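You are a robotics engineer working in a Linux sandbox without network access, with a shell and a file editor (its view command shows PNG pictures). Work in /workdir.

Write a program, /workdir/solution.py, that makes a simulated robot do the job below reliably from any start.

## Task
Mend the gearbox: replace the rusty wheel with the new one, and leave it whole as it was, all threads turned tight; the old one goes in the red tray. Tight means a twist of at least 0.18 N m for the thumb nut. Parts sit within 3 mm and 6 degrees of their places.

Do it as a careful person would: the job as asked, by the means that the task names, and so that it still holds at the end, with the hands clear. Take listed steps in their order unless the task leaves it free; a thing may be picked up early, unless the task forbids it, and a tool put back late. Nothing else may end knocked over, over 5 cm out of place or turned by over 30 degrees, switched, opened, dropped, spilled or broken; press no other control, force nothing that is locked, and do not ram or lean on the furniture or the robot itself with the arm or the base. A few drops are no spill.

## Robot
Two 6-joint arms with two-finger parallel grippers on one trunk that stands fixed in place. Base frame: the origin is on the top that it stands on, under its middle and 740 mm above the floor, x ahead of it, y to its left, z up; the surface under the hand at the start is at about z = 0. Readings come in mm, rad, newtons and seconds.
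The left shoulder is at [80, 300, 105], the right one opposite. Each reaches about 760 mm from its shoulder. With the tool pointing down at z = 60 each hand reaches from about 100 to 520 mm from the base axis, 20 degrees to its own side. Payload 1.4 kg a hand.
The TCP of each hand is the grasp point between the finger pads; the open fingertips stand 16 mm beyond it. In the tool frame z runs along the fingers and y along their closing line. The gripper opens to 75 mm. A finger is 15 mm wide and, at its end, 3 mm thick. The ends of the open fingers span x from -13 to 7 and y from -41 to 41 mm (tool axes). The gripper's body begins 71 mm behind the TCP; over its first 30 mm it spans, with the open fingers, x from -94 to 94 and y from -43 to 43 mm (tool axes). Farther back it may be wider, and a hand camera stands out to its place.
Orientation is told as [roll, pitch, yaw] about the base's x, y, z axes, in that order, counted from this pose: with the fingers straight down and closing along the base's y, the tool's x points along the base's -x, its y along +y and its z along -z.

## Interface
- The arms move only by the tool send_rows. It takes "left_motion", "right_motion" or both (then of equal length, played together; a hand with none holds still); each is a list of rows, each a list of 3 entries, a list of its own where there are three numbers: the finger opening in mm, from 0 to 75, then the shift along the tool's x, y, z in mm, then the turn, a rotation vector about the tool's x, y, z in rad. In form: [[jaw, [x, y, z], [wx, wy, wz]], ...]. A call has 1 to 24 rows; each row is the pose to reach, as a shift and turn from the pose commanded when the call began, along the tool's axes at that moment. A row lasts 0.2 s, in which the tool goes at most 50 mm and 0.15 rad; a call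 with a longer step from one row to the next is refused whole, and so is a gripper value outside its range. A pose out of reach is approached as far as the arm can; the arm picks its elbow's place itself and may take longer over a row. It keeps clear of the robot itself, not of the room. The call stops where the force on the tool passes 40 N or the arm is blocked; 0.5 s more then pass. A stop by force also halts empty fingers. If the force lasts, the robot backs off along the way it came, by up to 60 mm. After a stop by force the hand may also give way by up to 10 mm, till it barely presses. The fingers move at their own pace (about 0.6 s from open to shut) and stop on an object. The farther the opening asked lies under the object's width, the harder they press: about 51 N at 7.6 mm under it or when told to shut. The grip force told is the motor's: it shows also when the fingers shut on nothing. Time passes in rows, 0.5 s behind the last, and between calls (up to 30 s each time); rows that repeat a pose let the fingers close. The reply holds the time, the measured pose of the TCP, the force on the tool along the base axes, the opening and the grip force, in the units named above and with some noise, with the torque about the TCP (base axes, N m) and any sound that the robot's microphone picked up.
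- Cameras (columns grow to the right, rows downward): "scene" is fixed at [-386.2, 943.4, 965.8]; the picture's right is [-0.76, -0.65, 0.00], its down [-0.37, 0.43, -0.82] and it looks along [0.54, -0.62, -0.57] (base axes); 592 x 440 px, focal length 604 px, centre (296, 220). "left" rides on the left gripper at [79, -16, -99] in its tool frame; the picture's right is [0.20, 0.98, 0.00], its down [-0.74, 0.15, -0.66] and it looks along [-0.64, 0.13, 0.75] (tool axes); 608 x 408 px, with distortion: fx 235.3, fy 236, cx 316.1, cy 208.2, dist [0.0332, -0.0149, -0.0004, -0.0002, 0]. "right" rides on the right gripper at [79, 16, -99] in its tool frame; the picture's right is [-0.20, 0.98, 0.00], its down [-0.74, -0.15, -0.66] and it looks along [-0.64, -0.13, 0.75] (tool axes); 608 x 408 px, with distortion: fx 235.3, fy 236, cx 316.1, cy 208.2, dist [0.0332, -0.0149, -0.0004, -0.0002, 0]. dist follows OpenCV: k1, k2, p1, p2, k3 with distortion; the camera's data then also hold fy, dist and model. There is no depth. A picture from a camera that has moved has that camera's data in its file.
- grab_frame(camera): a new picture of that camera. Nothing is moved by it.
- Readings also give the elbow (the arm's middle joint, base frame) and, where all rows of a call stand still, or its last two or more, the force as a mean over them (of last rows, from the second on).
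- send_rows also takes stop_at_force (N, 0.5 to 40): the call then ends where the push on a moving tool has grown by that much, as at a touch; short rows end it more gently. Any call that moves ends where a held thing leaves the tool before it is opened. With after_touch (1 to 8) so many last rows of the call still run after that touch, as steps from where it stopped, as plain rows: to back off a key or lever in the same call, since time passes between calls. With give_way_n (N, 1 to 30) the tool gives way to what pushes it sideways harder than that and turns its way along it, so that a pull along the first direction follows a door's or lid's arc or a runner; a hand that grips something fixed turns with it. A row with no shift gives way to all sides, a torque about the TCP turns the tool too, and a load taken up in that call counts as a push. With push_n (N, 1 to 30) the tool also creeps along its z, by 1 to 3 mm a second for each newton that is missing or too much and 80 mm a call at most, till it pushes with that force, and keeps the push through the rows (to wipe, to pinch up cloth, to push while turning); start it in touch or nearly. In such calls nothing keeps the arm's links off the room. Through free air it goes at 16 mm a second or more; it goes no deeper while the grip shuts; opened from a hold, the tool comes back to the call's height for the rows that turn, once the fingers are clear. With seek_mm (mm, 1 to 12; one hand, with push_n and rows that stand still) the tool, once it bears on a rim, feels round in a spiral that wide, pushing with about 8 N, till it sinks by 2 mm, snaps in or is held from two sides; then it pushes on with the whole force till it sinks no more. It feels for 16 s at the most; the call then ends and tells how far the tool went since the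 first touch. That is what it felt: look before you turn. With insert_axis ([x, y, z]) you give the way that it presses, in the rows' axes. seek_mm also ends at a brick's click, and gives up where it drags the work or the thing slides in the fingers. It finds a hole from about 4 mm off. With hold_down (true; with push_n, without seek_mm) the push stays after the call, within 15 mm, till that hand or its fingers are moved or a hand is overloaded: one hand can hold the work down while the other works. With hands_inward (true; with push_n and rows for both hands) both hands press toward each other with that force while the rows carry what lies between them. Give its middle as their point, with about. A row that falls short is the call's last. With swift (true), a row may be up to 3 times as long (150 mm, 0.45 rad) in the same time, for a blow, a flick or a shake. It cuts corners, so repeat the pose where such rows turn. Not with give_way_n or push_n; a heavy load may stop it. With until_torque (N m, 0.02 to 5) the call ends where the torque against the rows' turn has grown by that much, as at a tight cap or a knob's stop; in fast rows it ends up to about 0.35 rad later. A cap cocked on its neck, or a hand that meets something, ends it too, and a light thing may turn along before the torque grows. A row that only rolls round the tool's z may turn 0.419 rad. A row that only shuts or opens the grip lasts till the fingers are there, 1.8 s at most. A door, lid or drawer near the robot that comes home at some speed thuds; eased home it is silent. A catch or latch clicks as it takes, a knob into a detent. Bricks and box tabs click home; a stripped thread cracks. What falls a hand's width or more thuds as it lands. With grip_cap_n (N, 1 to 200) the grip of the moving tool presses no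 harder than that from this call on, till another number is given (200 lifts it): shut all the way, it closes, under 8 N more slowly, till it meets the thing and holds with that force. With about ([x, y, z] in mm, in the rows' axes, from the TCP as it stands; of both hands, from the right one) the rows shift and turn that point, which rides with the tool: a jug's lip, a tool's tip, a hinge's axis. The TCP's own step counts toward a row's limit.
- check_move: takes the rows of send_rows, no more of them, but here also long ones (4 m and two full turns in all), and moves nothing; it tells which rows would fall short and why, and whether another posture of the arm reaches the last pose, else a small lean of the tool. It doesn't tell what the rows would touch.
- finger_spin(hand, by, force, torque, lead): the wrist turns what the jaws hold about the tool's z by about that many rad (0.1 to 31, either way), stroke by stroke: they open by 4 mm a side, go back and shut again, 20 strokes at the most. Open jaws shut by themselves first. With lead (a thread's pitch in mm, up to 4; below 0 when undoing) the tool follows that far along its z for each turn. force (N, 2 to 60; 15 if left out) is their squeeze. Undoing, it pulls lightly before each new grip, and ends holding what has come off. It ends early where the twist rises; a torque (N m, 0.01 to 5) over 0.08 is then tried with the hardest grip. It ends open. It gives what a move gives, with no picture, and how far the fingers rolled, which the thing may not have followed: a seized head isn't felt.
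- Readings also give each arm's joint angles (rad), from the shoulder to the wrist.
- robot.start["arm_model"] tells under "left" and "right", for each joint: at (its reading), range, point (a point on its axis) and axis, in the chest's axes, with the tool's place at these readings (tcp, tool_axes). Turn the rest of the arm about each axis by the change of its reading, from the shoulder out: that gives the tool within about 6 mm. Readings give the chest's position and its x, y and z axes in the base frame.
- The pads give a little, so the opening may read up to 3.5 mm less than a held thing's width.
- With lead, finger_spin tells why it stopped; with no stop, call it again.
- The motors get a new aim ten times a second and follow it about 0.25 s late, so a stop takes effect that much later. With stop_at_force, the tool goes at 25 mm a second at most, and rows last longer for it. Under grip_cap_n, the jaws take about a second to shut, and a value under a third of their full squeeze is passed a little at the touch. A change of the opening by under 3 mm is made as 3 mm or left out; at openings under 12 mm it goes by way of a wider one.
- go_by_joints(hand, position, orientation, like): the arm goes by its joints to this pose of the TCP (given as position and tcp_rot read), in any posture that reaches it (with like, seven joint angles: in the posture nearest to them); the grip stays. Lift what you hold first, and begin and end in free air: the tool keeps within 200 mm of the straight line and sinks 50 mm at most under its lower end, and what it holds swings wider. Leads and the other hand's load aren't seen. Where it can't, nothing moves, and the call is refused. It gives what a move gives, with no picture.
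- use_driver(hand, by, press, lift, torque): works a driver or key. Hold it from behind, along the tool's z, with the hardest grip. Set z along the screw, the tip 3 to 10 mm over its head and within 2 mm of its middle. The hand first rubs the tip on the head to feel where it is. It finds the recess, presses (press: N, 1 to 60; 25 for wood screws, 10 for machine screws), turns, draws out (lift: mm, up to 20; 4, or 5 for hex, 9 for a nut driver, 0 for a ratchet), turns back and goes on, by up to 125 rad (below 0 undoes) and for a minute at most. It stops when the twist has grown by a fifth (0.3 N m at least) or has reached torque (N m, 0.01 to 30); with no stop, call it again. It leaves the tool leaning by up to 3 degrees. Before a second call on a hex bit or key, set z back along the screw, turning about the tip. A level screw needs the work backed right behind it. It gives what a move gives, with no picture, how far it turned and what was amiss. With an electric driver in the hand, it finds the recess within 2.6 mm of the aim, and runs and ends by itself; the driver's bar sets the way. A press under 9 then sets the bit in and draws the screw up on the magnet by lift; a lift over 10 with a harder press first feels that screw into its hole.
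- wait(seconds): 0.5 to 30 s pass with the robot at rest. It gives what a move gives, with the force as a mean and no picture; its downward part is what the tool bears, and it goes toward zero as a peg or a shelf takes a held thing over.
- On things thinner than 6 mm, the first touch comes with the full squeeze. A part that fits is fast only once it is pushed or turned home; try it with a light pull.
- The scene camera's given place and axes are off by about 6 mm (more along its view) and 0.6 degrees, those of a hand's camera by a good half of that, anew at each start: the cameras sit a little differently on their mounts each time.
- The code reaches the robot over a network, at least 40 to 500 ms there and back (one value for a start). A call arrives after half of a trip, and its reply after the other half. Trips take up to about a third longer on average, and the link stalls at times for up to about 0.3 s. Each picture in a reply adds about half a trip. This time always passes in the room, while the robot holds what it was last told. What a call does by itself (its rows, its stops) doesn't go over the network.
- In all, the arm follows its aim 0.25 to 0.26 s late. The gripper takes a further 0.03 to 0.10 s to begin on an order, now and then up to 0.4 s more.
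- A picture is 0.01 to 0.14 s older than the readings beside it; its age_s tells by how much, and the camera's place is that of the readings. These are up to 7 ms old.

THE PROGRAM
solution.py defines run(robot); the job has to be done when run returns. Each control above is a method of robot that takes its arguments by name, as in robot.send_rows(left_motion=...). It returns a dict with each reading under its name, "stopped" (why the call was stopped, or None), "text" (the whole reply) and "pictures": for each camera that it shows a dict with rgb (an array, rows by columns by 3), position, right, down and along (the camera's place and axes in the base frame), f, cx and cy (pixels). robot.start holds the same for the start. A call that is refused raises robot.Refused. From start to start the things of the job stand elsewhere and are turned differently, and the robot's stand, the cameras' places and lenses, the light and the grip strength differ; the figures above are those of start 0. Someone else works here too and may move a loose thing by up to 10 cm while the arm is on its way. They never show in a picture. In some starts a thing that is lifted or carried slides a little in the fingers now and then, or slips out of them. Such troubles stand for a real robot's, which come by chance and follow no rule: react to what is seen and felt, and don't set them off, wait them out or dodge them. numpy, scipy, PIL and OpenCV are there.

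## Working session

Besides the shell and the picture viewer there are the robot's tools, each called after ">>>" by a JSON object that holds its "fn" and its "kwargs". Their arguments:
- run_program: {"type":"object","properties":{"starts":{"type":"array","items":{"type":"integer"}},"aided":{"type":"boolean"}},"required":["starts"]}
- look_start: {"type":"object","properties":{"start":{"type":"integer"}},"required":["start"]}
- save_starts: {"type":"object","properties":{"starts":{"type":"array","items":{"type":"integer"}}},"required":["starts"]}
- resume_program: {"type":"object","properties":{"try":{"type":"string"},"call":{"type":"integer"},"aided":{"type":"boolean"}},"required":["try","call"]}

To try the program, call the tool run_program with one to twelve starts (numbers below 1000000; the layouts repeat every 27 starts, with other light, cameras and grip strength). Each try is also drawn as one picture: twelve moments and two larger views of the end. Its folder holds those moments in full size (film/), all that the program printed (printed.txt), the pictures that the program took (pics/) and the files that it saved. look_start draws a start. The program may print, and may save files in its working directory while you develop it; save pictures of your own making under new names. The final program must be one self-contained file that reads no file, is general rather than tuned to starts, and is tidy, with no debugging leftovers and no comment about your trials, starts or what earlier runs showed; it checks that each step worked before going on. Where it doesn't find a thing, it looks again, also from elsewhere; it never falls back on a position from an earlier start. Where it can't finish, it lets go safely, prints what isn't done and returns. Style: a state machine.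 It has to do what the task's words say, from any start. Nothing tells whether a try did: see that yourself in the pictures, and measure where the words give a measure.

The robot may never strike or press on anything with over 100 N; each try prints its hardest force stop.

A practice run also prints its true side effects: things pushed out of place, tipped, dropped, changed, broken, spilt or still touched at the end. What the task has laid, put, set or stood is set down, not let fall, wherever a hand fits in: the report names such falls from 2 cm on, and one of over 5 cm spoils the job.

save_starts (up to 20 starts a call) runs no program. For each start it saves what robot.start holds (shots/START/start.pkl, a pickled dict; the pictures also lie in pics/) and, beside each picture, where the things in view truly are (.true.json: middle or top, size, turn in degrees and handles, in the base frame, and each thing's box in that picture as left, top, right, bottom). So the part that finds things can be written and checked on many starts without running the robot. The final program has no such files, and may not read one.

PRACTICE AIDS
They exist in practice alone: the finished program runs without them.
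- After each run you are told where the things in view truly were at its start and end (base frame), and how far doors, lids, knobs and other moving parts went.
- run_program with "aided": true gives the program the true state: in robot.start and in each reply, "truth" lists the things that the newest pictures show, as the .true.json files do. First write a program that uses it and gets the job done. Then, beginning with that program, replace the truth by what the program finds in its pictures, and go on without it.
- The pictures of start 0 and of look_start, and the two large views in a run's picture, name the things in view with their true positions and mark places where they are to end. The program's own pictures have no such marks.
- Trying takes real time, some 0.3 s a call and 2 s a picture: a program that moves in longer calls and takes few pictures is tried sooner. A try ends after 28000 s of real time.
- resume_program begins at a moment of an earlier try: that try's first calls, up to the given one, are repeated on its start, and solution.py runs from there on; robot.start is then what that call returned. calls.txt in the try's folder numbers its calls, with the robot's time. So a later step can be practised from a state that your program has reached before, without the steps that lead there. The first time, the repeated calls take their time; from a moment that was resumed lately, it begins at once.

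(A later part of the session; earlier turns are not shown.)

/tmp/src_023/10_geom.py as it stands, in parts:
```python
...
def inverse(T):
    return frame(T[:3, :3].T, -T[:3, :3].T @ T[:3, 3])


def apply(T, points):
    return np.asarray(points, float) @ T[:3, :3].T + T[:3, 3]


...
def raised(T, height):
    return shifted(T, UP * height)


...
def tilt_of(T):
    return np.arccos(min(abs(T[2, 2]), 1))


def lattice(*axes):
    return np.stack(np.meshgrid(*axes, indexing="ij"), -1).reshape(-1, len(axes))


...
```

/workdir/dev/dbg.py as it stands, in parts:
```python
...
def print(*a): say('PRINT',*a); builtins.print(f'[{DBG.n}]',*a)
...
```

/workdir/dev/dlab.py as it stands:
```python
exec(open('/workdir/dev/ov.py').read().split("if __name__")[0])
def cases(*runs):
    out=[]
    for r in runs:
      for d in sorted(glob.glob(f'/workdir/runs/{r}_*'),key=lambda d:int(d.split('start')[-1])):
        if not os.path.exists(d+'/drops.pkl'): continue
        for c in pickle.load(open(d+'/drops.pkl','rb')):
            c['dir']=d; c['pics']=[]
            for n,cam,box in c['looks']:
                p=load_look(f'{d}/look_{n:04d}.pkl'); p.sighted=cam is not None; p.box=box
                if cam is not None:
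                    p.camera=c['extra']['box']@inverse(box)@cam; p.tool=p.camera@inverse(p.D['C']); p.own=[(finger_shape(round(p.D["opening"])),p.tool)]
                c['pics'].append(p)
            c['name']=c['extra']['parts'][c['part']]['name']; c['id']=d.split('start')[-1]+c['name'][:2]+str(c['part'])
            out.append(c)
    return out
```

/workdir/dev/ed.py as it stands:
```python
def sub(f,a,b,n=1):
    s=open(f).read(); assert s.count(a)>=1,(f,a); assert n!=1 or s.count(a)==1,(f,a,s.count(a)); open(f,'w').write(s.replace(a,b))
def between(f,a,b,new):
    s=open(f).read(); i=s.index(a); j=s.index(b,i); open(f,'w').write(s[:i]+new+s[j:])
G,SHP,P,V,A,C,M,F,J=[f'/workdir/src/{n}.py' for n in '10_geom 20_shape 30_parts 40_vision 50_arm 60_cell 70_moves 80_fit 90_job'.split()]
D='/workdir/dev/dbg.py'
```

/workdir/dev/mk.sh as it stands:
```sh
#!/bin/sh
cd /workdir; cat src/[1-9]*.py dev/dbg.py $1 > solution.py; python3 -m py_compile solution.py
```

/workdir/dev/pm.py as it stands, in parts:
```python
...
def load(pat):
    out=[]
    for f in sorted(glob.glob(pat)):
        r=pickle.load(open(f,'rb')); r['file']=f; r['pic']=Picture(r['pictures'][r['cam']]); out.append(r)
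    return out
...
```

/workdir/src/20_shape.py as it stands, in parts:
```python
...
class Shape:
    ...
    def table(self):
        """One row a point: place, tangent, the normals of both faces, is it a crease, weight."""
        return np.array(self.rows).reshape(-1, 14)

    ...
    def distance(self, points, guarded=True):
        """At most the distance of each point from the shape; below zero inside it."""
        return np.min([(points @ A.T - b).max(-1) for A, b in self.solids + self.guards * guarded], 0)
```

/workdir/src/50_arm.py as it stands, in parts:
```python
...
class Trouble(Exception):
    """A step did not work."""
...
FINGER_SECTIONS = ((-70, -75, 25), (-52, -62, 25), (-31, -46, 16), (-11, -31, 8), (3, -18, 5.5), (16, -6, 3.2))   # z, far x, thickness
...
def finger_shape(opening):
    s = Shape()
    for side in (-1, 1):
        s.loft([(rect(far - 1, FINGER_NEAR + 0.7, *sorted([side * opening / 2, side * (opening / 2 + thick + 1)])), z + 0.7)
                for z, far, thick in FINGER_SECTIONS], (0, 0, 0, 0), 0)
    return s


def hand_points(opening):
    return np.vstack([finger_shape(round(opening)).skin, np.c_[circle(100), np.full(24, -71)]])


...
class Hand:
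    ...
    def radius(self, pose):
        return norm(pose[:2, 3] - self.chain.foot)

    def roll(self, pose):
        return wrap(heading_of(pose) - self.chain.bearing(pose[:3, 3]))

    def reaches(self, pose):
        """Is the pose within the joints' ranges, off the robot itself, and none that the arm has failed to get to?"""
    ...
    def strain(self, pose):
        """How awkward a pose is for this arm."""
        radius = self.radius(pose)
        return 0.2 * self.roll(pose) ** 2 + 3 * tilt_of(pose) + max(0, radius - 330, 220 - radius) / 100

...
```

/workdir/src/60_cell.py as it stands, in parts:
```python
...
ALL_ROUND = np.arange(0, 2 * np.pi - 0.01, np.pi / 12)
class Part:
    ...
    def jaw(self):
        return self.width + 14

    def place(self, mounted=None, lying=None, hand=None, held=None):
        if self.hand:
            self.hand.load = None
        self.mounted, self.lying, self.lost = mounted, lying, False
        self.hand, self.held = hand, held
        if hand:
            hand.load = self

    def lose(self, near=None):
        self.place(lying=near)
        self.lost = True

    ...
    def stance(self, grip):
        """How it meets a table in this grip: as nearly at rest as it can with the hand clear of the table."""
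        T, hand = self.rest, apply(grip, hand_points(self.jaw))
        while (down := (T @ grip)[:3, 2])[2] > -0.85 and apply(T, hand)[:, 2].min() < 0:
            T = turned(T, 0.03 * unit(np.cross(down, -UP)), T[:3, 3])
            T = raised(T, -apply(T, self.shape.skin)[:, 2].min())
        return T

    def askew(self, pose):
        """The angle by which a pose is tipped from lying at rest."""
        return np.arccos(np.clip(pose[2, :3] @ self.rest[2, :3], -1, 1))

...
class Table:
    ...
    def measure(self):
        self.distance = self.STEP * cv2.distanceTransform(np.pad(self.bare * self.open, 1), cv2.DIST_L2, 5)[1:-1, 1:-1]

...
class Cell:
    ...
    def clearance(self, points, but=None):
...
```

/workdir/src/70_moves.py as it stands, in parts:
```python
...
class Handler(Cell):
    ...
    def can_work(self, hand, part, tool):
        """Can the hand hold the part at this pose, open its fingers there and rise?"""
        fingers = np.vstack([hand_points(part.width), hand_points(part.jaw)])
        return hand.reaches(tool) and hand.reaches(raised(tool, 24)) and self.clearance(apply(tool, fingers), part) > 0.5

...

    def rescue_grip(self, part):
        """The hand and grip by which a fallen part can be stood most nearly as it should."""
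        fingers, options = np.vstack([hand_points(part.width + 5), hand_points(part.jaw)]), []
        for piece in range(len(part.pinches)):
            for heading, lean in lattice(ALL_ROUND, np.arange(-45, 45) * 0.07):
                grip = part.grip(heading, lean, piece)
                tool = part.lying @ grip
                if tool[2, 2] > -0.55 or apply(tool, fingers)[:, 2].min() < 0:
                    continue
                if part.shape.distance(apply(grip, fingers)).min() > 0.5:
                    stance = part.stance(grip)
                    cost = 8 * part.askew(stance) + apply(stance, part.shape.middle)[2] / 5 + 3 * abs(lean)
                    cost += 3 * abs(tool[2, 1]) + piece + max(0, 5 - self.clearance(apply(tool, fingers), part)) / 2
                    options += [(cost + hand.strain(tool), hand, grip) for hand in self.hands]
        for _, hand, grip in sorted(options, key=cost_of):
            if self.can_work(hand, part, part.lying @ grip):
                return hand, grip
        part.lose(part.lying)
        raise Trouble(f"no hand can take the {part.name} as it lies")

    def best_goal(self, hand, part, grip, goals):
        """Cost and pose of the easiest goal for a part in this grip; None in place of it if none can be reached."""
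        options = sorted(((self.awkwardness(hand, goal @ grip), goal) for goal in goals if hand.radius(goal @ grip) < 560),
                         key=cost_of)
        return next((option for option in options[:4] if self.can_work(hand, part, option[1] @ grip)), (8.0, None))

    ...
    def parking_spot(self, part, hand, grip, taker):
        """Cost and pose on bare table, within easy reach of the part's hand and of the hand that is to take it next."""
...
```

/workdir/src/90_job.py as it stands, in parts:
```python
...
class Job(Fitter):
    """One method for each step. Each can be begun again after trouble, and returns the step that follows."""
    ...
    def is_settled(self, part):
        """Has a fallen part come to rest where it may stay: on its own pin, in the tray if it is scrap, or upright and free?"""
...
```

```bash
cd /workdir && python3 - <<'E'
exec(open('dev/ed.py').read())
sub(A,"for z, far, thick in FINGER_SECTIONS], (0, 0, 0, 0), 0)","for z, far, thick in FINGER_SECTIONS], [0] * len(FINGER_SECTIONS), 0)")
E
cat src/20_shape.py src/30_parts.py; cat dev/rum.py; cat dev/core.py; sed -n 1,60p dev/ov.py; cat dev/lab.py; cat dev/rep.py
```

```text
# ---------------------------------------------------------------- shapes

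def circle(radius, centre=(0, 0), n=24, phase=0.0):
    a = np.arange(n) * 2 * np.pi / n + phase
    return np.c_[centre[0] + radius * np.cos(a), centre[1] + radius * np.sin(a)]


def rect(x0, x1, y0, y1):
    return np.array([[x0, y0], [x1, y0], [x1, y1], [x0, y1]], float)


def rounded(corners, radius, n=4):
    corners, out = np.asarray(corners, float), []
    for a, b, c in zip(np.roll(corners, 1, 0), corners, np.roll(corners, -1, 0)):
        first = np.arctan2(*(b - a)[::-1])
        bend = (np.arctan2(*(c - b)[::-1]) - first) % (2 * np.pi)
        half = first + bend / 2
        middle = b + radius / np.cos(bend / 2) * np.array([-np.sin(half), np.cos(half)])
        out += [middle + radius * np.array([np.sin(t), -np.cos(t)])
                for t in first + bend * np.linspace(0, 1, n)]
    return np.array(out)


class Shape:
    """Points along a thing's edges, and the convex solids that it is made of."""

    def __init__(self):
        self.rows, self.solids, self.hulls, self.guards = [], [], [], []

    @cached_property
    def table(self):
        """One row a point: place, tangent, the normals of both faces, is it a crease, weight."""
        return np.array(self.rows).reshape(-1, 14)

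    @cached_property
    def skin(self):
        """Points all over the edges of the solids."""
        pairs = [pair for a, b in self.hulls
                 for pair in (*zip(a, b), *zip(a, np.roll(a, 1, 0)), *zip(b, np.roll(b, 1, 0)))]
        points = np.vstack([np.linspace(a, b, 2 + int(norm(b - a) / 7)) for a, b in pairs])
        return points[np.unique((points / 4).round(), axis=0, return_index=True)[1]]

    @cached_property
    def probes(self):
        """Points inside the shape, and points a little way outside it."""
        grid = lattice(*[np.arange(low - 11, high + 11, 3.0) for low, high in zip(self.skin.min(0), self.skin.max(0))])
        grid = np.random.default_rng(0).permutation(grid[grid[:, 2] > 0])
        depth = self.distance(grid, guarded=False)
        around = grid[(depth > 5) & (depth < 10)][:900]
        return grid[depth < -0.9][:70], around[norm(around[:, None] - self.skin).min(1) > 5]

    @cached_property
    def middle(self):
        return self.probes[0].mean(0)

    def edge(self, a, b, face1, face2, weight, step, crease=False):
        if weight > 0:
            n = max(1, int(norm(b - a) / step + 0.513))
            rest = np.r_[unit(b - a), face1, face2, crease or face1 @ face2 < 0.8, weight]
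            self.rows += [np.r_[a + t * (b - a), rest] for t in (np.arange(n) + 0.5) / n]

    def loft(self, rings, weights=None, sides=1.0, step=3.0):
        """Adds the solid between convex outlines, given with their heights from below."""
        V = [np.c_[outline, np.full(len(outline), float(z))] for outline, z in rings]
        n = len(V[0])
        self.hulls += zip(V, V[1:])
        walls = [unit(np.cross(np.roll(a, -1, 0) - a, b - a)) for a, b in zip(V, V[1:])]
        for a, b, f in zip(V, V[1:], walls):
            self.solids.append((np.vstack([f, UP, -UP]), np.r_[(f * a).sum(1), b[0, 2], -a[0, 2]]))
            for i in range(n):
                self.edge(a[i], b[i], f[i - 1], f[i], sides, min(step, 3.0))
        faces = [np.tile(-UP, (n, 1))] + walls + [np.tile(UP, (n, 1))]
        for k, a in enumerate(V):
            for i in range(n):
                self.edge(a[i], a[(i + 1) % n], faces[k][i], faces[k + 1][i],
                          1.0 if weights is None else weights[k], step)
        return self

    def prism(self, outline, z0, z1, foot=1.0, top=1.0, **options):
        return self.loft([(outline, z0), (outline, z1)], (foot, top), **options)

    def block(self, outline, z0, z1):
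        return self.prism(outline, z0, z1, foot=0, top=0, sides=0)

    def guard(self, outline, z0, z1):
        """Adds room that the shape fills only in part: to be kept out of, but it hides nothing."""
        room = Shape().block(outline, z0, z1)
        self.hulls += room.hulls
        self.guards += room.solids
        return self

    def mark(self, outline, z, weight=1.0, step=3.0, face=UP):
        V = np.c_[outline, np.full(len(outline), float(z))]
        for a, b in zip(V, np.roll(V, -1, 0)):
            self.edge(a, b, face, face, weight, step, True)
        return self

    def facing(self, eye):
        t = self.table
        view = unit(eye - t[:, :3])
        f1, f2 = (view * t[:, 6:9]).sum(1), (view * t[:, 9:12]).sum(1)
        return (f1 * f2 < 0) | ((t[:, 12] > 0) & (np.minimum(f1, f2) > 0))

    def hides(self, points, eye, grow):
        hidden = np.zeros(len(points), bool)
        for A, b in self.solids:
            d0, d1 = points @ A.T - b - grow, A @ eye - b - grow
            t = d0 / np.where(d0 == d1, 1e-9, d0 - d1)
            enter = np.where((d0 > 0) & (d1 <= 0), t, 0).max(1)
            leave = np.where((d0 <= 0) & (d1 > 0), t, 1).min(1)
            hidden |= (leave > enter) & ~((d0 > 0) & (d1 > 0)).any(1)
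        return hidden

    def distance(self, points, guarded=True):
        """At most the distance of each point from the shape; below zero inside it."""
        return np.min([(points @ A.T - b).max(-1) for A, b in self.solids + self.guards * guarded], 0)


# ---------------------------------------------------------------- the gearbox and its parts

STUDS, AXLE, SHAFT, KNOB = (-74.0, 74.0), -21.25, 21.25, (-21.3, -25.9)
TOOTH = np.pi / 6
THREAD = 1.25


def housing_shape():
    s = Shape()
    s.prism(rect(-119.5, 119.5, -74.4, 74.4), 0, 10.6, foot=0.5, step=4)
    s.mark(rect(-55.3, 55.3, -65.3, -46.9), 10.6, step=4)
    s.prism(rounded(rect(-89.8, 89.8, -33.8, 33.8), 13), 10.6, 27.2, foot=0.3, step=4)
    s.prism(rect(-12.7, 12.7, 33.8, 149.8), 18, 23.3, foot=0, step=4)
    s.prism(rect(-33.1, 33.1, 49.1, 66.8), 23.3, 27.6, foot=0)
    for x in (-25.1, 25.1):
        s.prism(circle(5.6, (x, 58), 12), 27.6, 31.1, foot=0)
    for x in STUDS:
        s.prism(circle(9.25, (x, 0), 16), 27.2, 41.6, foot=0.3, top=0.5, sides=0.5)
        s.loft([(circle(r, (x, 0), 12), z) for r, z in ((4, 41.6), (4, 57), (3.05, 58))], (0, 0, 1))
    return s.prism(circle(3.8, (AXLE, 0), 12), 27.2, 43, foot=0, top=0.5, sides=0.5)


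def toothed_shape():
    s = Shape().block(circle(17.2, n=12, phase=TOOTH / 2), 0, 11.1)
    flank = np.array([(17.2, -2.8), (21.3, -2.1), (23.7, -0.8), (23.7, 0.8), (21.3, 2.1), (17.2, 2.8)])
    teeth = [flank @ rot_z(k * TOOTH)[:2, :2].T for k in range(12)]
    s.mark(np.vstack(teeth), 11.1, step=2.5).mark(np.vstack(teeth), 0, step=2.5, face=-UP)
    return s.mark(circle(4.2, n=12), 0, face=-UP).guard(circle(23.7), 0, 11.1)


def wheel_shape():
    return toothed_shape().loft([(circle(r, n=16), z) for r, z in ((10.4, 11.1), (10.2, 32), (8.8, 34))], (0, 0.5, 0.5))


def brass_shape():
    s = toothed_shape().prism(circle(10.8, n=16), 11.1, 19.4, foot=0, top=0.5, sides=0.5)
    return s.prism(circle(5, n=12), 19.4, 35.5, foot=0, top=0.5, sides=0.5)


def cover_shape():
    s = Shape()
    outline = [(-90.1, -15.3), (-35.3, -38.2), (-7.3, -38.2), (90.1, -16.5), (90.1, 21.7), (-90.1, 21.7)]
    s.prism(rounded(outline, 7.3, 3), 0, 4.1, foot=0.5, step=4)
    for x, radius in ((STUDS[0], 4.45), (STUDS[1], 4.45), (AXLE, 11.1), (SHAFT, 11.1)):
        s.mark(circle(radius, (x, 0), 16), 4.1)
    s.prism(circle(8.8, KNOB, 16), 4.1, 19.5)
    return s.prism(circle(4.3, KNOB, 12), 19.5, 22, foot=0)


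def nut_shape():
    s = Shape().prism(circle(8, n=12), 0, 5.6, top=0.5, sides=0.5).prism(circle(14.6), 5.6, 17)
    return s.mark(circle(4.2, n=12), 17).mark(circle(4.2, n=12), 0, face=-UP)


def crank_shape():
    s = Shape().loft([(circle(r), z) for r, z in ((13.05, 0), (13.05, 24), (11.1, 26.2))], (1, 0.7, 0.5))
    s.prism(rect(-7.1, 7.1, 11, 103), 17, 23.2, step=4, sides=0)
    knob = ((7, 29), (14.65, 36.7), (14.65, 48.5), (10.65, 52.7))
    return s.loft([(circle(r, (0, 97.2), 16), z) for r, z in knob], (0, 0.5, 0.5, 1))


def tray_shape():
    s = Shape().mark(rounded(rect(-67.2, 67.2, -52.5, 52.5), 10), 31.5, step=6)
    for x0, x1, y0, y1 in ((-67, 67, -52, -48), (-67, 67, 48, 52), (-67, -63, -52, 52), (63, 67, -52, 52)):
        s.block(rect(x0, x1, y0, y1), 0, 31)
    return s.block(rect(-64, 64, -49, 49), 0, 4)


def pole_shape():
    return Shape().block(circle(55, n=12), 0, 90).block(circle(30, n=12), 90, 400)


import time
HU={'thumb nut':('dark',),'crank':('grey','red'),'rusty wheel':('rust',)}
MID={'crank':(0,48.5,26.4),'thumb nut':(0,0,8.5),'cover':(0,-8.3,11),'rusty wheel':(0,0,17),'new wheel':(0,0,17)}
def known_of(c):
    E=c['extra']; K=[(HS,E['box']),(pole_shape(),np.eye(4))]
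    for q in E['parts']:
        if q['mounted'] is not None: K.append((SH[q['name']],E['box']@q['mounted']))
        elif not q['lost'] and q['lying'] is not None: K.append((SH[q['name']],q['lying']))
    return K
def truth_of(c):
    T=c['pics'][0].D['truth']; h=[t for t in T if 'housing' in t['name']][0]
    tb=flat(*h['centre'][:2],0,np.radians(h['yaw']))@flat(0,-37.5)
    return [(apply(c['extra']['box']@inverse(tb),t['centre']),t['tilt']) for t in T if c['name'] in t['name']]
def err(c,T):
    e=[(norm(apply(T,MID[c['name']])-p),np.degrees(np.arccos(T[2,2]))-t,t) for p,t in truth_of(c)]
    return min(e)

def once(c):
    t=Table(); b=0
    for f in sorted(glob.glob(c['dir']+'/look_*.pkl'))[:3]: b=b|np.unpackbits(pickle.load(open(f,'rb'))['extra']['bare'])[:101*241].reshape(101,241)
    b=cv2.dilate(b,np.ones((3,3)))
    return lambda p: b[tuple(t.cells(p).T)]>0
import glob,pickle,sys,os
src=''.join(open(f).read() for f in sorted(glob.glob('/workdir/src/[1-9]*.py')))
exec(compile(src,'core','exec'))
np.set_printoptions(precision=2,suppress=True,linewidth=200)
# overlay: out dir scale ncols numbers
exec(open('/workdir/dev/lab.py').read())
SH={'crank':crank_shape(),'thumb nut':nut_shape(),'cover':cover_shape(),'rusty wheel':wheel_shape(),'new wheel':wheel_shape(),'brass wheel':brass_shape(),'red tray':tray_shape()}; HS=housing_shape()
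def items(p):
    E=p.D['extra']; out=[]
    if E['box'] is not None: out.append((HS,E['box'],(0,255,0)))
    for q in E['parts']:
        if q['hand']==p.D['side']: out.append((SH[q['name']],p.tool@q['held'],(0,255,255)))
        elif q['mounted'] is not None and E['box'] is not None: out.append((SH[q['name']],E['box']@q['mounted'],(0,255,0)))
        elif q['lying'] is not None: out.append((SH[q['name']],q['lying'],(0,0,255) if q['lost'] else (255,255,0)))
    return out
def overlay(p,sc,box=(0,0,608,300),rad=12):
    I=items(p); L=[]
    for i,(s,T,c) in enumerate(I):
        r=p.visible(s,T,[(a,b) for k,(a,b,_) in enumerate(I) if k!=i]); L.append((p.project(apply(T,r[:,:3])),c))
    return draw(p,L,sc,np.array(box),rad=rad,gam=0.85,label=f"{p.n}{p.D['side'][0]} {p.D['where'][-2]}")
if __name__=='__main__' and len(sys.argv)>3:
    sel=[tuple(map(int,a.split('-'))) if '-' in a else int(a) for a in sys.argv[4:]]
    tile([overlay(p,float(sys.argv[2]),rad=0 if float(sys.argv[2])<1 else 10) for p in looks(sys.argv[1],*sel)],int(sys.argv[3]))
exec(open('/workdir/dev/core.py').read())
def load_look(f):
    D=pickle.load(open(f,'rb')); p=Picture(D['data']); p.rgb=np.asarray(D['data']['rgb']); p.D=D; p.n=int(f[-8:-4]); p.file=f
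    if D['side']!='scene':
        p.free_rows=GRIPPER_ROW; p.camera=D['tool']@D['C']; p.own=[(finger_shape(round(D["opening"])),D['tool'])]; p.tool=D['tool']
    return p
def looks(d,*sel):
    fs=sorted(glob.glob(f'/workdir/runs/{d}/look_*.pkl'))
    if sel: fs=[f for f in fs if any((s[0]<=int(f[-8:-4])<=s[1]) if isinstance(s,tuple) else s==int(f[-8:-4]) for s in sel)]
    return [load_look(f) for f in fs]
def draw(pic,items,sc=3,box=None,gam=0.75,rad=18,label=None):
    im=(255*(pic.rgb[:,:,::-1]/255.)**gam).astype(np.uint8)
    im=cv2.resize(im,None,fx=sc,fy=sc,interpolation=cv2.INTER_CUBIC)
    for uv,col in items:
        for p in uv:
            if np.isfinite(p).all() and abs(p).max()<2000: cv2.circle(im,(int(((p[0]+.5)*sc-.5)*16),int(((p[1]+.5)*sc-.5)*16)),rad,col,-1,cv2.LINE_AA,4)
    if box is not None:
        box=np.clip(box,0,[pic.width,pic.height]*2); im=im[int(box[1]*sc):int(box[3]*sc),int(box[0]*sc):int(box[2]*sc)].copy()
    if im.size==0: im=np.zeros((20,20,3),np.uint8)
    cv2.putText(im,label or str(getattr(pic,'n','')),(4,14),0,0.5,(0,255,255),1)
    return im
def show(pic,shape,T,sc=4,half=55,others=(),**k):
    r=pic.visible(shape,T,others); uv=pic.project(apply(T,r[:,:3])); c=uv.mean(0) if len(uv) else pic.project(T[:3,3]); h=np.broadcast_to(half,2)
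    return draw(pic,[(uv,(0,255,0))],sc,np.r_[c-h,c+h].round(),**k)
def tile(ims,nc,out='/tmp/g.png'):
    H=max(i.shape[0] for i in ims); W=max(i.shape[1] for i in ims)
    ims=[np.pad(i,((0,H-i.shape[0]),(0,W-i.shape[1]),(0,0))) for i in ims]
    while len(ims)%nc: ims.append(ims[0]*0)
    cv2.imwrite(out,np.vstack([np.hstack(ims[i:i+nc]) for i in range(0,len(ims),nc)]))
def bundle(build,PAR,data,fixed=(),sched=((3,1.5),(3,1),(2,.7),(2,.6)),prior=0.3):
    """data: dicts pic,T,(others,damp,build)"""
    names=[k for k in PAR if k not in fixed]; P0=dict(PAR); PAR=dict(PAR)
    for reach,sig in sched:
        cache={}; M=[]
        for d in data:
            b=d.get('build',build)
            if b not in cache:
                S=b(PAR); A=S.table; dP=[]
                for k in names:
                    q=dict(PAR); q[k]+=1e-3; B=b(q).table
                    dP.append((B[:,:3]-A[:,:3])*1e3 if len(B)==len(A) else A[:,:3]*0)
                S.table=np.c_[A,np.arange(len(A))]; cache[b]=(S,np.stack(dP,-1))
            S,dP=cache[b]; pic=d['pic']; rows=pic.visible(S,d['T'],d.get('others',())); seen=inverse(pic.camera)@d['T']
            uv,n=pic.outline(apply(seen,rows[:,:3]),rows[:,3:6]@seen[:3,:3].T)
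            M.append((rows,dP[rows[:,14].astype(int)],uv,n)+pic.edges(uv,n,reach))
        x=np.zeros(len(names))
        for it in range(5):
            H=np.eye(len(names))*prior; b=-prior*(x+np.array([PAR[k]-P0[k] for k in names])); keep=[]; ee=[]
            for d,(rows,dP,uv,n,off,st) in zip(data,M):
                T=d['T']; pic=d['pic']; P=apply(T,rows[:,:3]+dP@x); cur=pic.project(P); res=((cur-uv)*n).sum(1)
                o,w=nearest_edges(off,st,res,sig); w=w*rows[:,13]
                g=np.stack([((pic.project(P+0.01*e)-cur)*n).sum(1)*100 for e in np.eye(3)],1); c=T[:3,3]
                Jp=np.c_[g,np.cross(P-c,g)]; Jm=np.einsum('ni,nik->nk',g@T[:3,:3],dP); r=o-res
                Hp=np.linalg.inv(Jp.T@(Jp*w[:,None])+np.diag(d.get('damp',[.01]*3+[100]*3))); Hpm=Jp.T@(Jm*w[:,None]); bp=Jp.T@(w*r)
                H+=Jm.T@(Jm*w[:,None])-Hpm.T@Hp@Hpm; b+=Jm.T@(w*r)-Hpm.T@Hp@bp; keep.append((Hp,Hpm,bp)); ee.append(np.sqrt((w*r*r).sum()/w.sum())); d['q']=w.sum()/rows[:,13].sum()
            dx=np.linalg.solve(H,b); x+=dx
            for d,(Hp,Hpm,bp) in zip(data,keep): d['T']=nudged(d['T'],Hp@(bp-Hpm@dx))
        for k,v in zip(names,x): PAR[k]+=v
        print(reach,sig,'rms',np.mean(ee).round(3),'q',np.mean([d['q'] for d in data]).round(3))
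    print({k:round(float(v),2) for k,v in PAR.items()})
    return PAR
import sys,glob,re,pickle
for d in sorted(glob.glob(f'/workdir/runs/{sys.argv[1]}_*'),key=lambda d:int(d.split('start')[-1])):
    L=open(d+'/log.txt').read()
    tight=re.findall(r'< tighten.*True\).*Mz=([-\d.]+)',L); snap=re.findall(r'heard: ([a-z, ]+)',L)
    sinks=re.findall(r'< sink (\w+)[^=]*= (\w+)',L); wig=[]; n=0
    for l in L.split('\n'):
        if '< wiggle' in l: n+=1
        m=re.search(r'< sink (\w+)[^=]*= (\w+)',l)
        if m: wig.append(m[1][:2]+str(n)+('' if m[2]=='True' else 'X')); n=0
    tilt=None
    for f in sorted(glob.glob(d+'/look_*.pkl'))[::-1][:3]:
        t=[x for x in pickle.load(open(f,'rb')).get('truth') or [] if 'crank' in x['name']]
        if t: tilt=t[0]['tilt']; break
    print(d.split('/')[-1],'Mz',tight,snap,'tilt',tilt,' '.join(wig),'sitsF',L.count('sits')-len(re.findall(r'< sits.*True',L)),'spotF',len(re.findall(r'< spot.*False',L)),'closeF',len(re.findall(r'< close_in.*= False',L)),'parks',L.count('> park'),'trouble',L.count('Trouble'),'other',set(re.sub(r'[\d.]+','N',x)[:50] for x in re.findall(r'!! (.*)',L) if 'heard' not in x and 'torque grew' not in x) or '')
```

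```bash
cd /workdir && cat > dev/resc.py <<'E'
exec(open('/workdir/dev/dlab.py').read())
import time
TD=pickle.load(open('/workdir/dev/true_drops.pkl','rb'))
print(type(TD), list(TD)[:3] if isinstance(TD,dict) else TD[0])
E
OMP_NUM_THREADS=1 python3 dev/resc.py; ls runs/024_start0 | head -30; cat dev/drops.py
```

```text
<class 'dict'> ['0ne5', '0th1', '0th2']
calls.txt
drops.pkl
film
film.png
log.txt
look_0279.pkl
look_0281.pkl
look_0284.pkl
look_0286.pkl
look_0304.pkl
look_0306.pkl
look_0309.pkl
look_0311.pkl
look_0328.pkl
look_0330.pkl
look_0333.pkl
look_0335.pkl
look_0359.pkl
look_0361.pkl
look_0364.pkl
look_0366.pkl
look_0387.pkl
look_0389.pkl
look_0392.pkl
look_0394.pkl
pics
plays.pkl
printed.txt
solution.py
state_0000.pkl

def run(robot):
    DBG.start={k:v for k,v in robot.start.items() if k!='pictures'}; j=Job(robot); DBG.job=j; DBG.link=j.link
    rnd=np.random.default_rng(int(abs(robot.start['left_position'][0]*1000+robot.start['right_position'][2]*10)))
    DBG.save=False
    try:
        j.survey(); j.crank_off(); j.nuts_off(); j.cover_off()
    except Exception:
        print(traceback.format_exc()); return
    out=[]
    for part in (j.old,j.new,*j.nuts,j.crank,j.cover):
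        try:
            DBG.save=False
            seat=j.seat_for(part,part.seat); hand=part.hand
            start=j.box@raised(seat,80-seat[2,3])
            if part in (j.cover,j.crank): start=start@flat(0,0,0,rnd.uniform(-.3,.3))
            a=rnd.uniform(0,2*np.pi); d=np.array([np.cos(a),np.sin(a),0]); k=int(rnd.integers(0,4))
            start=shifted(start,d*rnd.uniform(0,25))@inverse(part.held)
            j.travel(hand,start)
            aims=[hand.aim_for(hand.leaned(shifted(start,d*26*i))) for i in range(1,k+3)]
            try: hand.play(aims,[0]*k+[part.width+14]*2)
            except Trouble as t: print(t)
            if part.hand: part.lose(hand.pose()@part.held)
            near=part.lying.copy()
            hand.shift(UP*50)
            DBG.save=True; ns=[]
            h=j.nearest_hand(near[:3,3])
            for roll in (0,0.9,-0.9,0.4):
                if j.view(h,near[:3,3]*[1,1,0]+20*UP,roll):
                    p=j.sight_box(h); ns.append((DBG.n,None if p is None else p.camera,j.box))
            out.append(dict(part=j.parts.index(part),near=near,looks=ns,extra=snapshot()))
            pickle.dump(out,open('drops.pkl','wb'))
        except Exception as e:
            print(part.name,e)
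            try:
                j.recover()
                if part.hand: j.park(part)
            except Exception as e: print(e)
```

```bash
cd /workdir && cat > dev/resc.py <<'E'
exec(open('/workdir/dev/dlab.py').read())
import time
TD=pickle.load(open('/workdir/dev/true_drops.pkl','rb'))
def job_of(c):
    S=pickle.load(open(sorted(glob.glob(c['dir']+'/state_*.pkl'))[0],'rb'))
    class R: start=S['start']; Refused=Exception
    j=Job(R()); E=c['extra']; j.box=E['box']
    for p,q in zip(j.parts,E['parts']): p.mounted,p.lying,p.lost=q['mounted'],q['lying'],q['lost']
    j.table.bare=np.unpackbits(E['bare'])[:101*241].reshape(101,241); j.table.measure()
    for i,h in enumerate(j.hands): h.offsets=E['state'][3+6*i:9+6*i]
    return j
if __name__=='__main__':
  for c in cases('024'):
    if c['id'] not in TD: continue
    j=job_of(c); p=j.parts[c['part']]; T=TD[c['id']]; T=T[0] if isinstance(T,tuple) else T
    p.place(lying=T); p.fallen=True; t0=time.time(); txt=f"{c['id']} askew {p.askew(T):.2f} z {T[2,3]:.0f} box {apply(inverse(j.box)@T,p.shape.middle).round()}"
    if j.is_settled(p): print(txt,'settled',p.mounted is not None); continue
    for k in range(5):
        try: h,g=j.rescue_grip(p)
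        except Trouble as t: txt+=' '+str(t); break
        tool=p.lying@g; st=p.stance(g); p.place(hand=h,held=inverse(g))
        cost,pose=j.parking_spot(p,h,g,h)
        txt+=f" | {h.side[0]} tilt {tilt_of(tool):.2f} -> askew {p.askew(st):.2f} cost {cost:.1f}"
        if pose is None: break
        # falls to the nearest stable pose
        a=p.askew(pose); p.place(lying=pose)
        if a<0.5: break
    print(txt,f'{time.time()-t0:.1f}s',flush=True)
E
OMP_NUM_THREADS=1 python3 dev/resc.py
```

```text
0ne5 askew 0.44 z 22 box [-76.  53.  33.] | l tilt 0.16 -> askew 0.00 cost 2.7 0.8s
0th1 askew 0.02 z 28 box [-43.  -6.  38.] | l tilt 0.02 -> askew 0.00 cost 2.3 1.1s
0th2 askew 1.56 z 25 box [60. 49. 26.] no hand can take the thumb nut as it lies 2.7s
0cr0 askew 0.90 z 42 box [ 2. 55. 43.] | r tilt 0.13 -> askew 0.00 cost inf 1.4s
0co3 askew 0.02 z 12 box [ 43. -69.  14.] | r tilt 0.02 -> askew 0.00 cost 1.1 0.6s
1ru4 askew 2.11 z 26 box [ 34. 131.  20.] no hand can take the rusty wheel as it lies 0.2s
1ne5 askew 2.18 z 28 box [-103.  145.   21.] | l tilt 0.50 -> askew 0.78 cost 8.3 | l tilt 0.43 -> askew 0.00 cost 2.3 0.8s
1th1 askew 1.58 z 43 box [-72.  21.  42.] | r tilt 0.60 -> askew 0.21 cost inf 1.2s
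1th2 askew 3.05 z 27 box [47. 58. 16.] no hand can take the thumb nut as it lies 5.2s
1cr0 askew 2.30 z 54 box [-54.  18.  39.] | l tilt 0.84 -> askew 0.60 cost inf 1.8s
3ru4 askew 0.51 z 23 box [-84.  48.  33.] | l tilt 0.51 -> askew 0.00 cost 0.8 0.7s
3ne5 askew 0.26 z 9 box [-202.  151.   20.] | l tilt 0.26 -> askew 0.00 cost 0.6 0.5s
3th1 askew 1.61 z 13 box [-510.  277.   14.] | l tilt 0.70 -> askew 0.15 cost inf 0.2s
3th2 askew 3.05 z 16 box [  23. -100.    6.] no hand can take the thumb nut as it lies 0.1s
3cr0 askew 2.94 z 53 box [-45.  84.  30.] | l tilt 0.89 -> askew 0.75 cost inf 1.4s
3co3 askew 0.01 z 12 box [-36. -67.  14.] | l tilt 0.34 -> askew 0.00 cost 2.8 0.5s
9ru4 askew 0.32 z 36 box [-45. -14.  47.] | l tilt 0.14 -> askew 0.00 cost 2.6 0.7s
13ru4 askew 0.12 z 31 box [23. 44. 42.] | r tilt 0.12 -> askew 0.00 cost 1.8 0.7s
13ne5 askew 0.15 z 46 box [-13.  -0.  57.] | r tilt 0.15 -> askew 0.00 cost 1.9 0.7s
13th1 askew 0.73 z 34 box [-13. -22.  41.] no hand can take the thumb nut as it lies 5.4s
13th2 askew 1.55 z 26 box [82. 47. 25.] no hand can take the thumb nut as it lies 3.1s
13cr0 askew 0.25 z 30 box [-21. 115.  31.] | r tilt 0.30 -> askew 0.00 cost 1.3 1.4s
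13co3 askew 0.26 z 11 box [-89. -95.  11.] | l tilt 0.26 -> askew 0.00 cost 0.5 0.6s
19ru4 askew 2.17 z 26 box [  10. -125.   20.] no hand can take the rusty wheel as it lies 0.2s
19ne5 askew 0.38 z 37 box [-40.  15.  48.] | r tilt 0.17 -> askew 0.00 cost 5.5 0.9s
19th1 askew 0.05 z 1 box [-46. 197.  11.] settled False
19th2 askew 3.08 z 19 box [ 101. -146.    8.] no hand can take the thumb nut as it lies 0.1s
19cr0 askew 0.98 z 52 box [ 9. 55. 48.] | r tilt 0.16 -> askew 0.00 cost 4.8 1.1s
19co3 askew 0.33 z 13 box [-10. -81.  12.] | l tilt 0.06 -> askew 0.00 cost 2.3 0.5s
```

```bash
cd /workdir && cat > dev/resc2.py <<'E'
__name__='x'
exec(open('/workdir/dev/resc.py').read())
for c in cases('024'):
    if c['id'] not in sys.argv[1:]: continue
    j=job_of(c); part=j.parts[c['part']]; T=TD[c['id']]; T=T[0] if isinstance(T,tuple) else T
    part.place(lying=T); part.fallen=True
    fingers = np.vstack([hand_points(part.width + 5), hand_points(part.jaw)]); N=Counter(); ex=[]
    for piece in range(len(part.pinches)):
        for heading, lean in lattice(ALL_ROUND, np.arange(-45, 45) * 0.07):
            grip = part.grip(heading, lean, piece); tool = part.lying @ grip
            if tool[2,2]>-0.55: continue
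            if part.shape.distance(apply(grip, fingers)).min() <= 0.5: N['self']+=1; continue
            z=apply(tool, fingers)[:, 2].min()
            if z<-7: N['table']+=1; continue
            tool=raised(tool,max(0,-z))
            cl=j.clearance(apply(tool,fingers),part)
            r=[h.reaches(tool) for h in j.hands]
            N[('low' if z<0 else 'ok', 'clear' if cl>0.5 else 'hit', any(r))]+=1
            ex.append((round(cl,1),round(z,1),round(tilt_of(tool),2),r,[round(h.roll(tool),1) for h in j.hands],[round(h.radius(tool)) for h in j.hands]))
    print(c['id'],apply(T,part.shape.middle).round(),T[:3,2],dict(N)); print('   ',sorted(ex,key=lambda e:-e[0])[:3])
E
OMP_NUM_THREADS=1 python3 dev/resc2.py 0th2 1ru4 1th2 3th2 13th1 13th2 19ru4 19th2 | sed 's/np.float64//g; s/np.False_/F/g; s/np.True_/T/g'
```

```text
0th2 [265. -90.  26.] [ 0.78 -0.63  0.01] {'table': 30, ('low', 'hit', False): 21, ('ok', 'hit', False): 44, ('low', 'hit', True): 23, ('ok', 'hit', True): 226}
    [((-1.8), (-6.0), (0.92), [False, False], [(1.4), (-3.0)], [296, 446]), ((-2.2), (-6.0), (0.92), [False, False], [(-1.7), (0.2)], [296, 446]), ((-2.4), (8.2), (0.46), [True, False], [(1.6), (-2.8)], [295, 443])]
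1ru4 [328. -28.  20.] [-0.75  0.42 -0.51] {'self': 400, 'table': 20, ('low', 'hit', True): 16, ('ok', 'hit', True): 13, ('low', 'hit', False): 5}
    [((-2.1), (3.0), (0.36), [True, False], [(1.8), (-2.8)], [379, 412]), ((-2.2), (-5.3), (0.74), [False, False], [(1.6), (-2.9)], [383, 410]), ((-2.2), (-5.1), (0.65), [False, False], [(1.6), (-3.0)], [383, 411])]
1th2 [255. -31.  16.] [ 0.07 -0.06 -1.  ] {('ok', 'hit', True): 491, 'table': 98, ('low', 'hit', True): 27, ('ok', 'hit', False): 57, ('low', 'hit', False): 11}
    [((-1.3), (-6.7), (0.84), [False, False], [(2.3), (-2.0)], [335, 388]), ((-2.2), (-6.7), (0.84), [False, False], [(-0.8), (1.1)], [335, 388]), ((-2.8), (-4.8), (0.83), [False, False], [(2.1), (-2.3)], [334, 389])]
3th2 [ 57. -14.   6.] [-0.04 -0.08 -1.  ] {('low', 'hit', False): 247, 'table': 435, ('low', 'clear', False): 2}
    [((0.7), (-6.3), (0.09), [F, F], [(-1.8), (1.3)], [287, 313]), ((0.7), (-6.7), (0.12), [F, F], [(-1.8), (1.3)], [286, 314]), ((-3.3), (-6.2), (0.09), [F, F], [(-1.6), (1.6)], [287, 313])]
13th1 [ 245. -144.   41.] [-0.19 -0.64  0.74] {('ok', 'hit', True): 411, ('ok', 'hit', False): 191}
    [((-0.2), (31.2), (0.39), [False, True], [(-2.6), (-0.7)], [245, 480]), ((-0.3), (31.0), (0.46), [False, True], [(-2.6), (-0.7)], [245, 480]), ((-0.3), (28.8), (0.22), [True, False], [(0.8), (2.6)], [240, 483])]
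13th2 [ 285. -256.   25.] [ 0.1  -0.99  0.02] {'table': 34, ('low', 'hit', False): 17, ('ok', 'hit', False): 57, ('low', 'hit', True): 19, ('ok', 'hit', True): 219}
    [((-0.6), (10.0), (0.65), [True, False], [(-1.6), (-0.2)], [231, 597]), ((-0.7), (10.8), (0.33), [True, False], [(-1.6), (-0.3)], [231, 599]), ((-0.9), (10.1), (0.58), [True, False], [(-1.6), (-0.2)], [231, 597])]
19ru4 [103. -71.  20.] [ 0.74  0.37 -0.56] {'self': 465, 'table': 21, ('low', 'hit', True): 20, ('ok', 'hit', True): 6}
    [((-0.3), (1.2), (0.56), [F, True], [(-0.9), (1.9)], [242, 368]), ((-1.3), (1.5), (0.42), [F, True], [(-0.9), (1.9)], [241, 369]), ((-2.6), (1.3), (0.49), [F, True], [(-0.9), (1.9)], [241, 368])]
19th2 [  86. -162.    8.] [-0.   -0.07 -1.  ] {('low', 'clear', False): 391, 'table': 140, ('low', 'hit', False): 21, ('low', 'clear', True): 116, ('low', 'hit', True): 16}
    [(100.0, (-5.4), (0.77), [False, False], [(3.0), (-0.4)], [134, 469]), (100.0, (-4.4), (0.7), [False, False], [(3.0), (-0.4)], [134, 469]), (100.0, (-4.4), (0.63), [False, False], [(3.0), (-0.4)], [134, 468])]
```

```bash
cd /workdir && python3 - <<'E'
exec(open('dev/ed.py').read())
between(M,"    def rescue_grip(self, part):","    def best_goal(",'''    def rescue_grip(self, part):
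        """The hand and grip by which a fallen part can be stood most nearly as it should; in a nook, with the fingertips."""
        fingers, options = np.vstack([hand_points(part.width + 5), hand_points(part.jaw)]), []
        for piece, heading, lean in product(range(len(part.pinches)), ALL_ROUND, np.arange(-45, 45) * 0.07):
            deep = part.lying @ part.grip(heading, lean, piece)
            for rise in (0, 3.5, 7, 10) if deep[2, 2] < -0.55 else ():
                tool = raised(deep, rise)
                points, grip = apply(tool, fingers), inverse(part.lying) @ tool
                if points[:, 2].min() > 0 and (room := self.clearance(points)) > 0.5:
                    stance = part.stance(grip)
                    cost = 8 * part.askew(stance) + apply(stance, part.shape.middle)[2] / 5 + 3 * abs(lean)
                    cost += 3 * abs(tool[2, 1]) + piece + max(0, 4 - room) / 2 + (rise / 5) ** 2
                    options += [(cost + hand.strain(tool), hand, grip) for hand in self.hands]
                    break
        for _, hand, grip in sorted(options, key=cost_of):
            if self.can_work(hand, part, part.lying @ grip):
                return hand, grip
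        part.lose(part.lying)
        raise Trouble(f"no hand can take the {part.name} as it lies")

''')
sub(C,"        return self.width + 14\n","        return self.width + (9 if self.fallen else 14)\n")
E
head -20 src/10_geom.py
```

```text
"""Swap the rusty wheel of the gearbox for the new one.

Lengths are mm, angles rad, poses 4x4 matrices. The gearbox's frame lies on the table midway
between its two studs, x along them, y toward its handle. Every part has a frame of its own
at the middle of its underside.
"""
from collections import Counter
from contextlib import suppress
from enum import Enum
from functools import cached_property, lru_cache

import cv2
import numpy as np
from scipy.spatial.transform import Rotation

# ---------------------------------------------------------------- geometry

UP = np.array([0.0, 0.0, 1.0])
DOWN = np.diag([-1.0, 1.0, -1.0])
```

```bash
cd /workdir && sed -i 's/^from functools import cached_property, lru_cache$/from functools import cached_property, lru_cache\nfrom itertools import product/' src/10_geom.py && OMP_NUM_THREADS=1 python3 dev/resc.py
```

```text
0ne5 askew 0.44 z 22 box [-76.  53.  33.] | l tilt 0.37 -> askew 0.00 cost 1.9 1.6s
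0th1 askew 0.02 z 28 box [-43.  -6.  38.] | l tilt 0.02 -> askew 0.00 cost 2.1 2.5s
0th2 askew 1.56 z 25 box [60. 49. 26.] | r tilt 0.72 -> askew 0.09 cost 4.3 1.5s
0cr0 askew 0.90 z 42 box [ 2. 55. 43.] | r tilt 0.13 -> askew 0.00 cost inf 4.4s
0co3 askew 0.02 z 12 box [ 43. -69.  14.] | r tilt 0.02 -> askew 0.00 cost 1.0 1.7s
1ru4 askew 2.11 z 26 box [ 34. 131.  20.] no hand can take the rusty wheel as it lies 1.3s
1ne5 askew 2.18 z 28 box [-103.  145.   21.] | l tilt 0.57 -> askew 0.69 cost 4.7 | l tilt 0.06 -> askew 0.00 cost 3.1 2.4s
1th1 askew 1.58 z 43 box [-72.  21.  42.] | r tilt 0.60 -> askew 0.21 cost inf 1.4s
1th2 askew 3.05 z 27 box [47. 58. 16.] | r tilt 0.39 -> askew 1.86 cost 4.6 | r tilt 0.53 -> askew 0.57 cost 3.4 | r tilt 0.01 -> askew 0.00 cost 2.7 3.9s
1cr0 askew 2.30 z 54 box [-54.  18.  39.] | l tilt 0.84 -> askew 0.60 cost inf 4.7s
3ru4 askew 0.51 z 23 box [-84.  48.  33.] | l tilt 0.51 -> askew 0.00 cost 0.8 1.4s
3ne5 askew 0.26 z 9 box [-202.  151.   20.] | l tilt 0.26 -> askew 0.00 cost 0.5 1.0s
3th1 askew 1.61 z 13 box [-510.  277.   14.] | l tilt 0.77 -> askew 0.09 cost inf 0.4s
3th2 askew 3.05 z 16 box [  23. -100.    6.] no hand can take the thumb nut as it lies 0.9s
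3cr0 askew 2.94 z 53 box [-45.  84.  30.] | l tilt 0.96 -> askew 0.72 cost inf 5.8s
3co3 askew 0.01 z 12 box [-36. -67.  14.] | l tilt 0.34 -> askew 0.00 cost 2.7 2.1s
9ru4 askew 0.32 z 36 box [-45. -14.  47.] | l tilt 0.32 -> askew 0.00 cost 1.7 1.9s
13ru4 askew 0.12 z 31 box [23. 44. 42.] | r tilt 0.12 -> askew 0.00 cost 2.0 1.5s
13ne5 askew 0.15 z 46 box [-13.  -0.  57.] | r tilt 0.15 -> askew 0.00 cost 2.0 1.2s
13th1 askew 0.73 z 34 box [-13. -22.  41.] | r tilt 0.45 -> askew 0.00 cost 2.1 2.6s
13th2 askew 1.55 z 26 box [82. 47. 25.] | r tilt 0.87 -> askew 0.00 cost 4.4 1.4s
13cr0 askew 0.25 z 30 box [-21. 115.  31.] | r tilt 0.09 -> askew 0.00 cost 1.7 3.0s
13co3 askew 0.26 z 11 box [-89. -95.  11.] | l tilt 0.26 -> askew 0.00 cost 0.5 0.9s
19ru4 askew 2.17 z 26 box [  10. -125.   20.] no hand can take the rusty wheel as it lies 1.0s
19ne5 askew 0.38 z 37 box [-40.  15.  48.] | l tilt 0.38 -> askew 0.00 cost 1.5 1.5s
19th1 askew 0.05 z 1 box [-46. 197.  11.] settled False
19th2 askew 3.08 z 19 box [ 101. -146.    8.] | r tilt 0.78 -> askew 1.62 cost inf 2.6s
19cr0 askew 0.98 z 52 box [ 9. 55. 48.] | r tilt 0.22 -> askew 0.00 cost 4.6 3.6s
19co3 askew 0.33 z 13 box [-10. -81.  12.] | l tilt 0.08 -> askew 0.00 cost 1.9 1.8s
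```

```bash
cd /workdir && sh dev/mk.sh dev/slip.py && cp -r src bak/src_025
```

```text
(no output)
```

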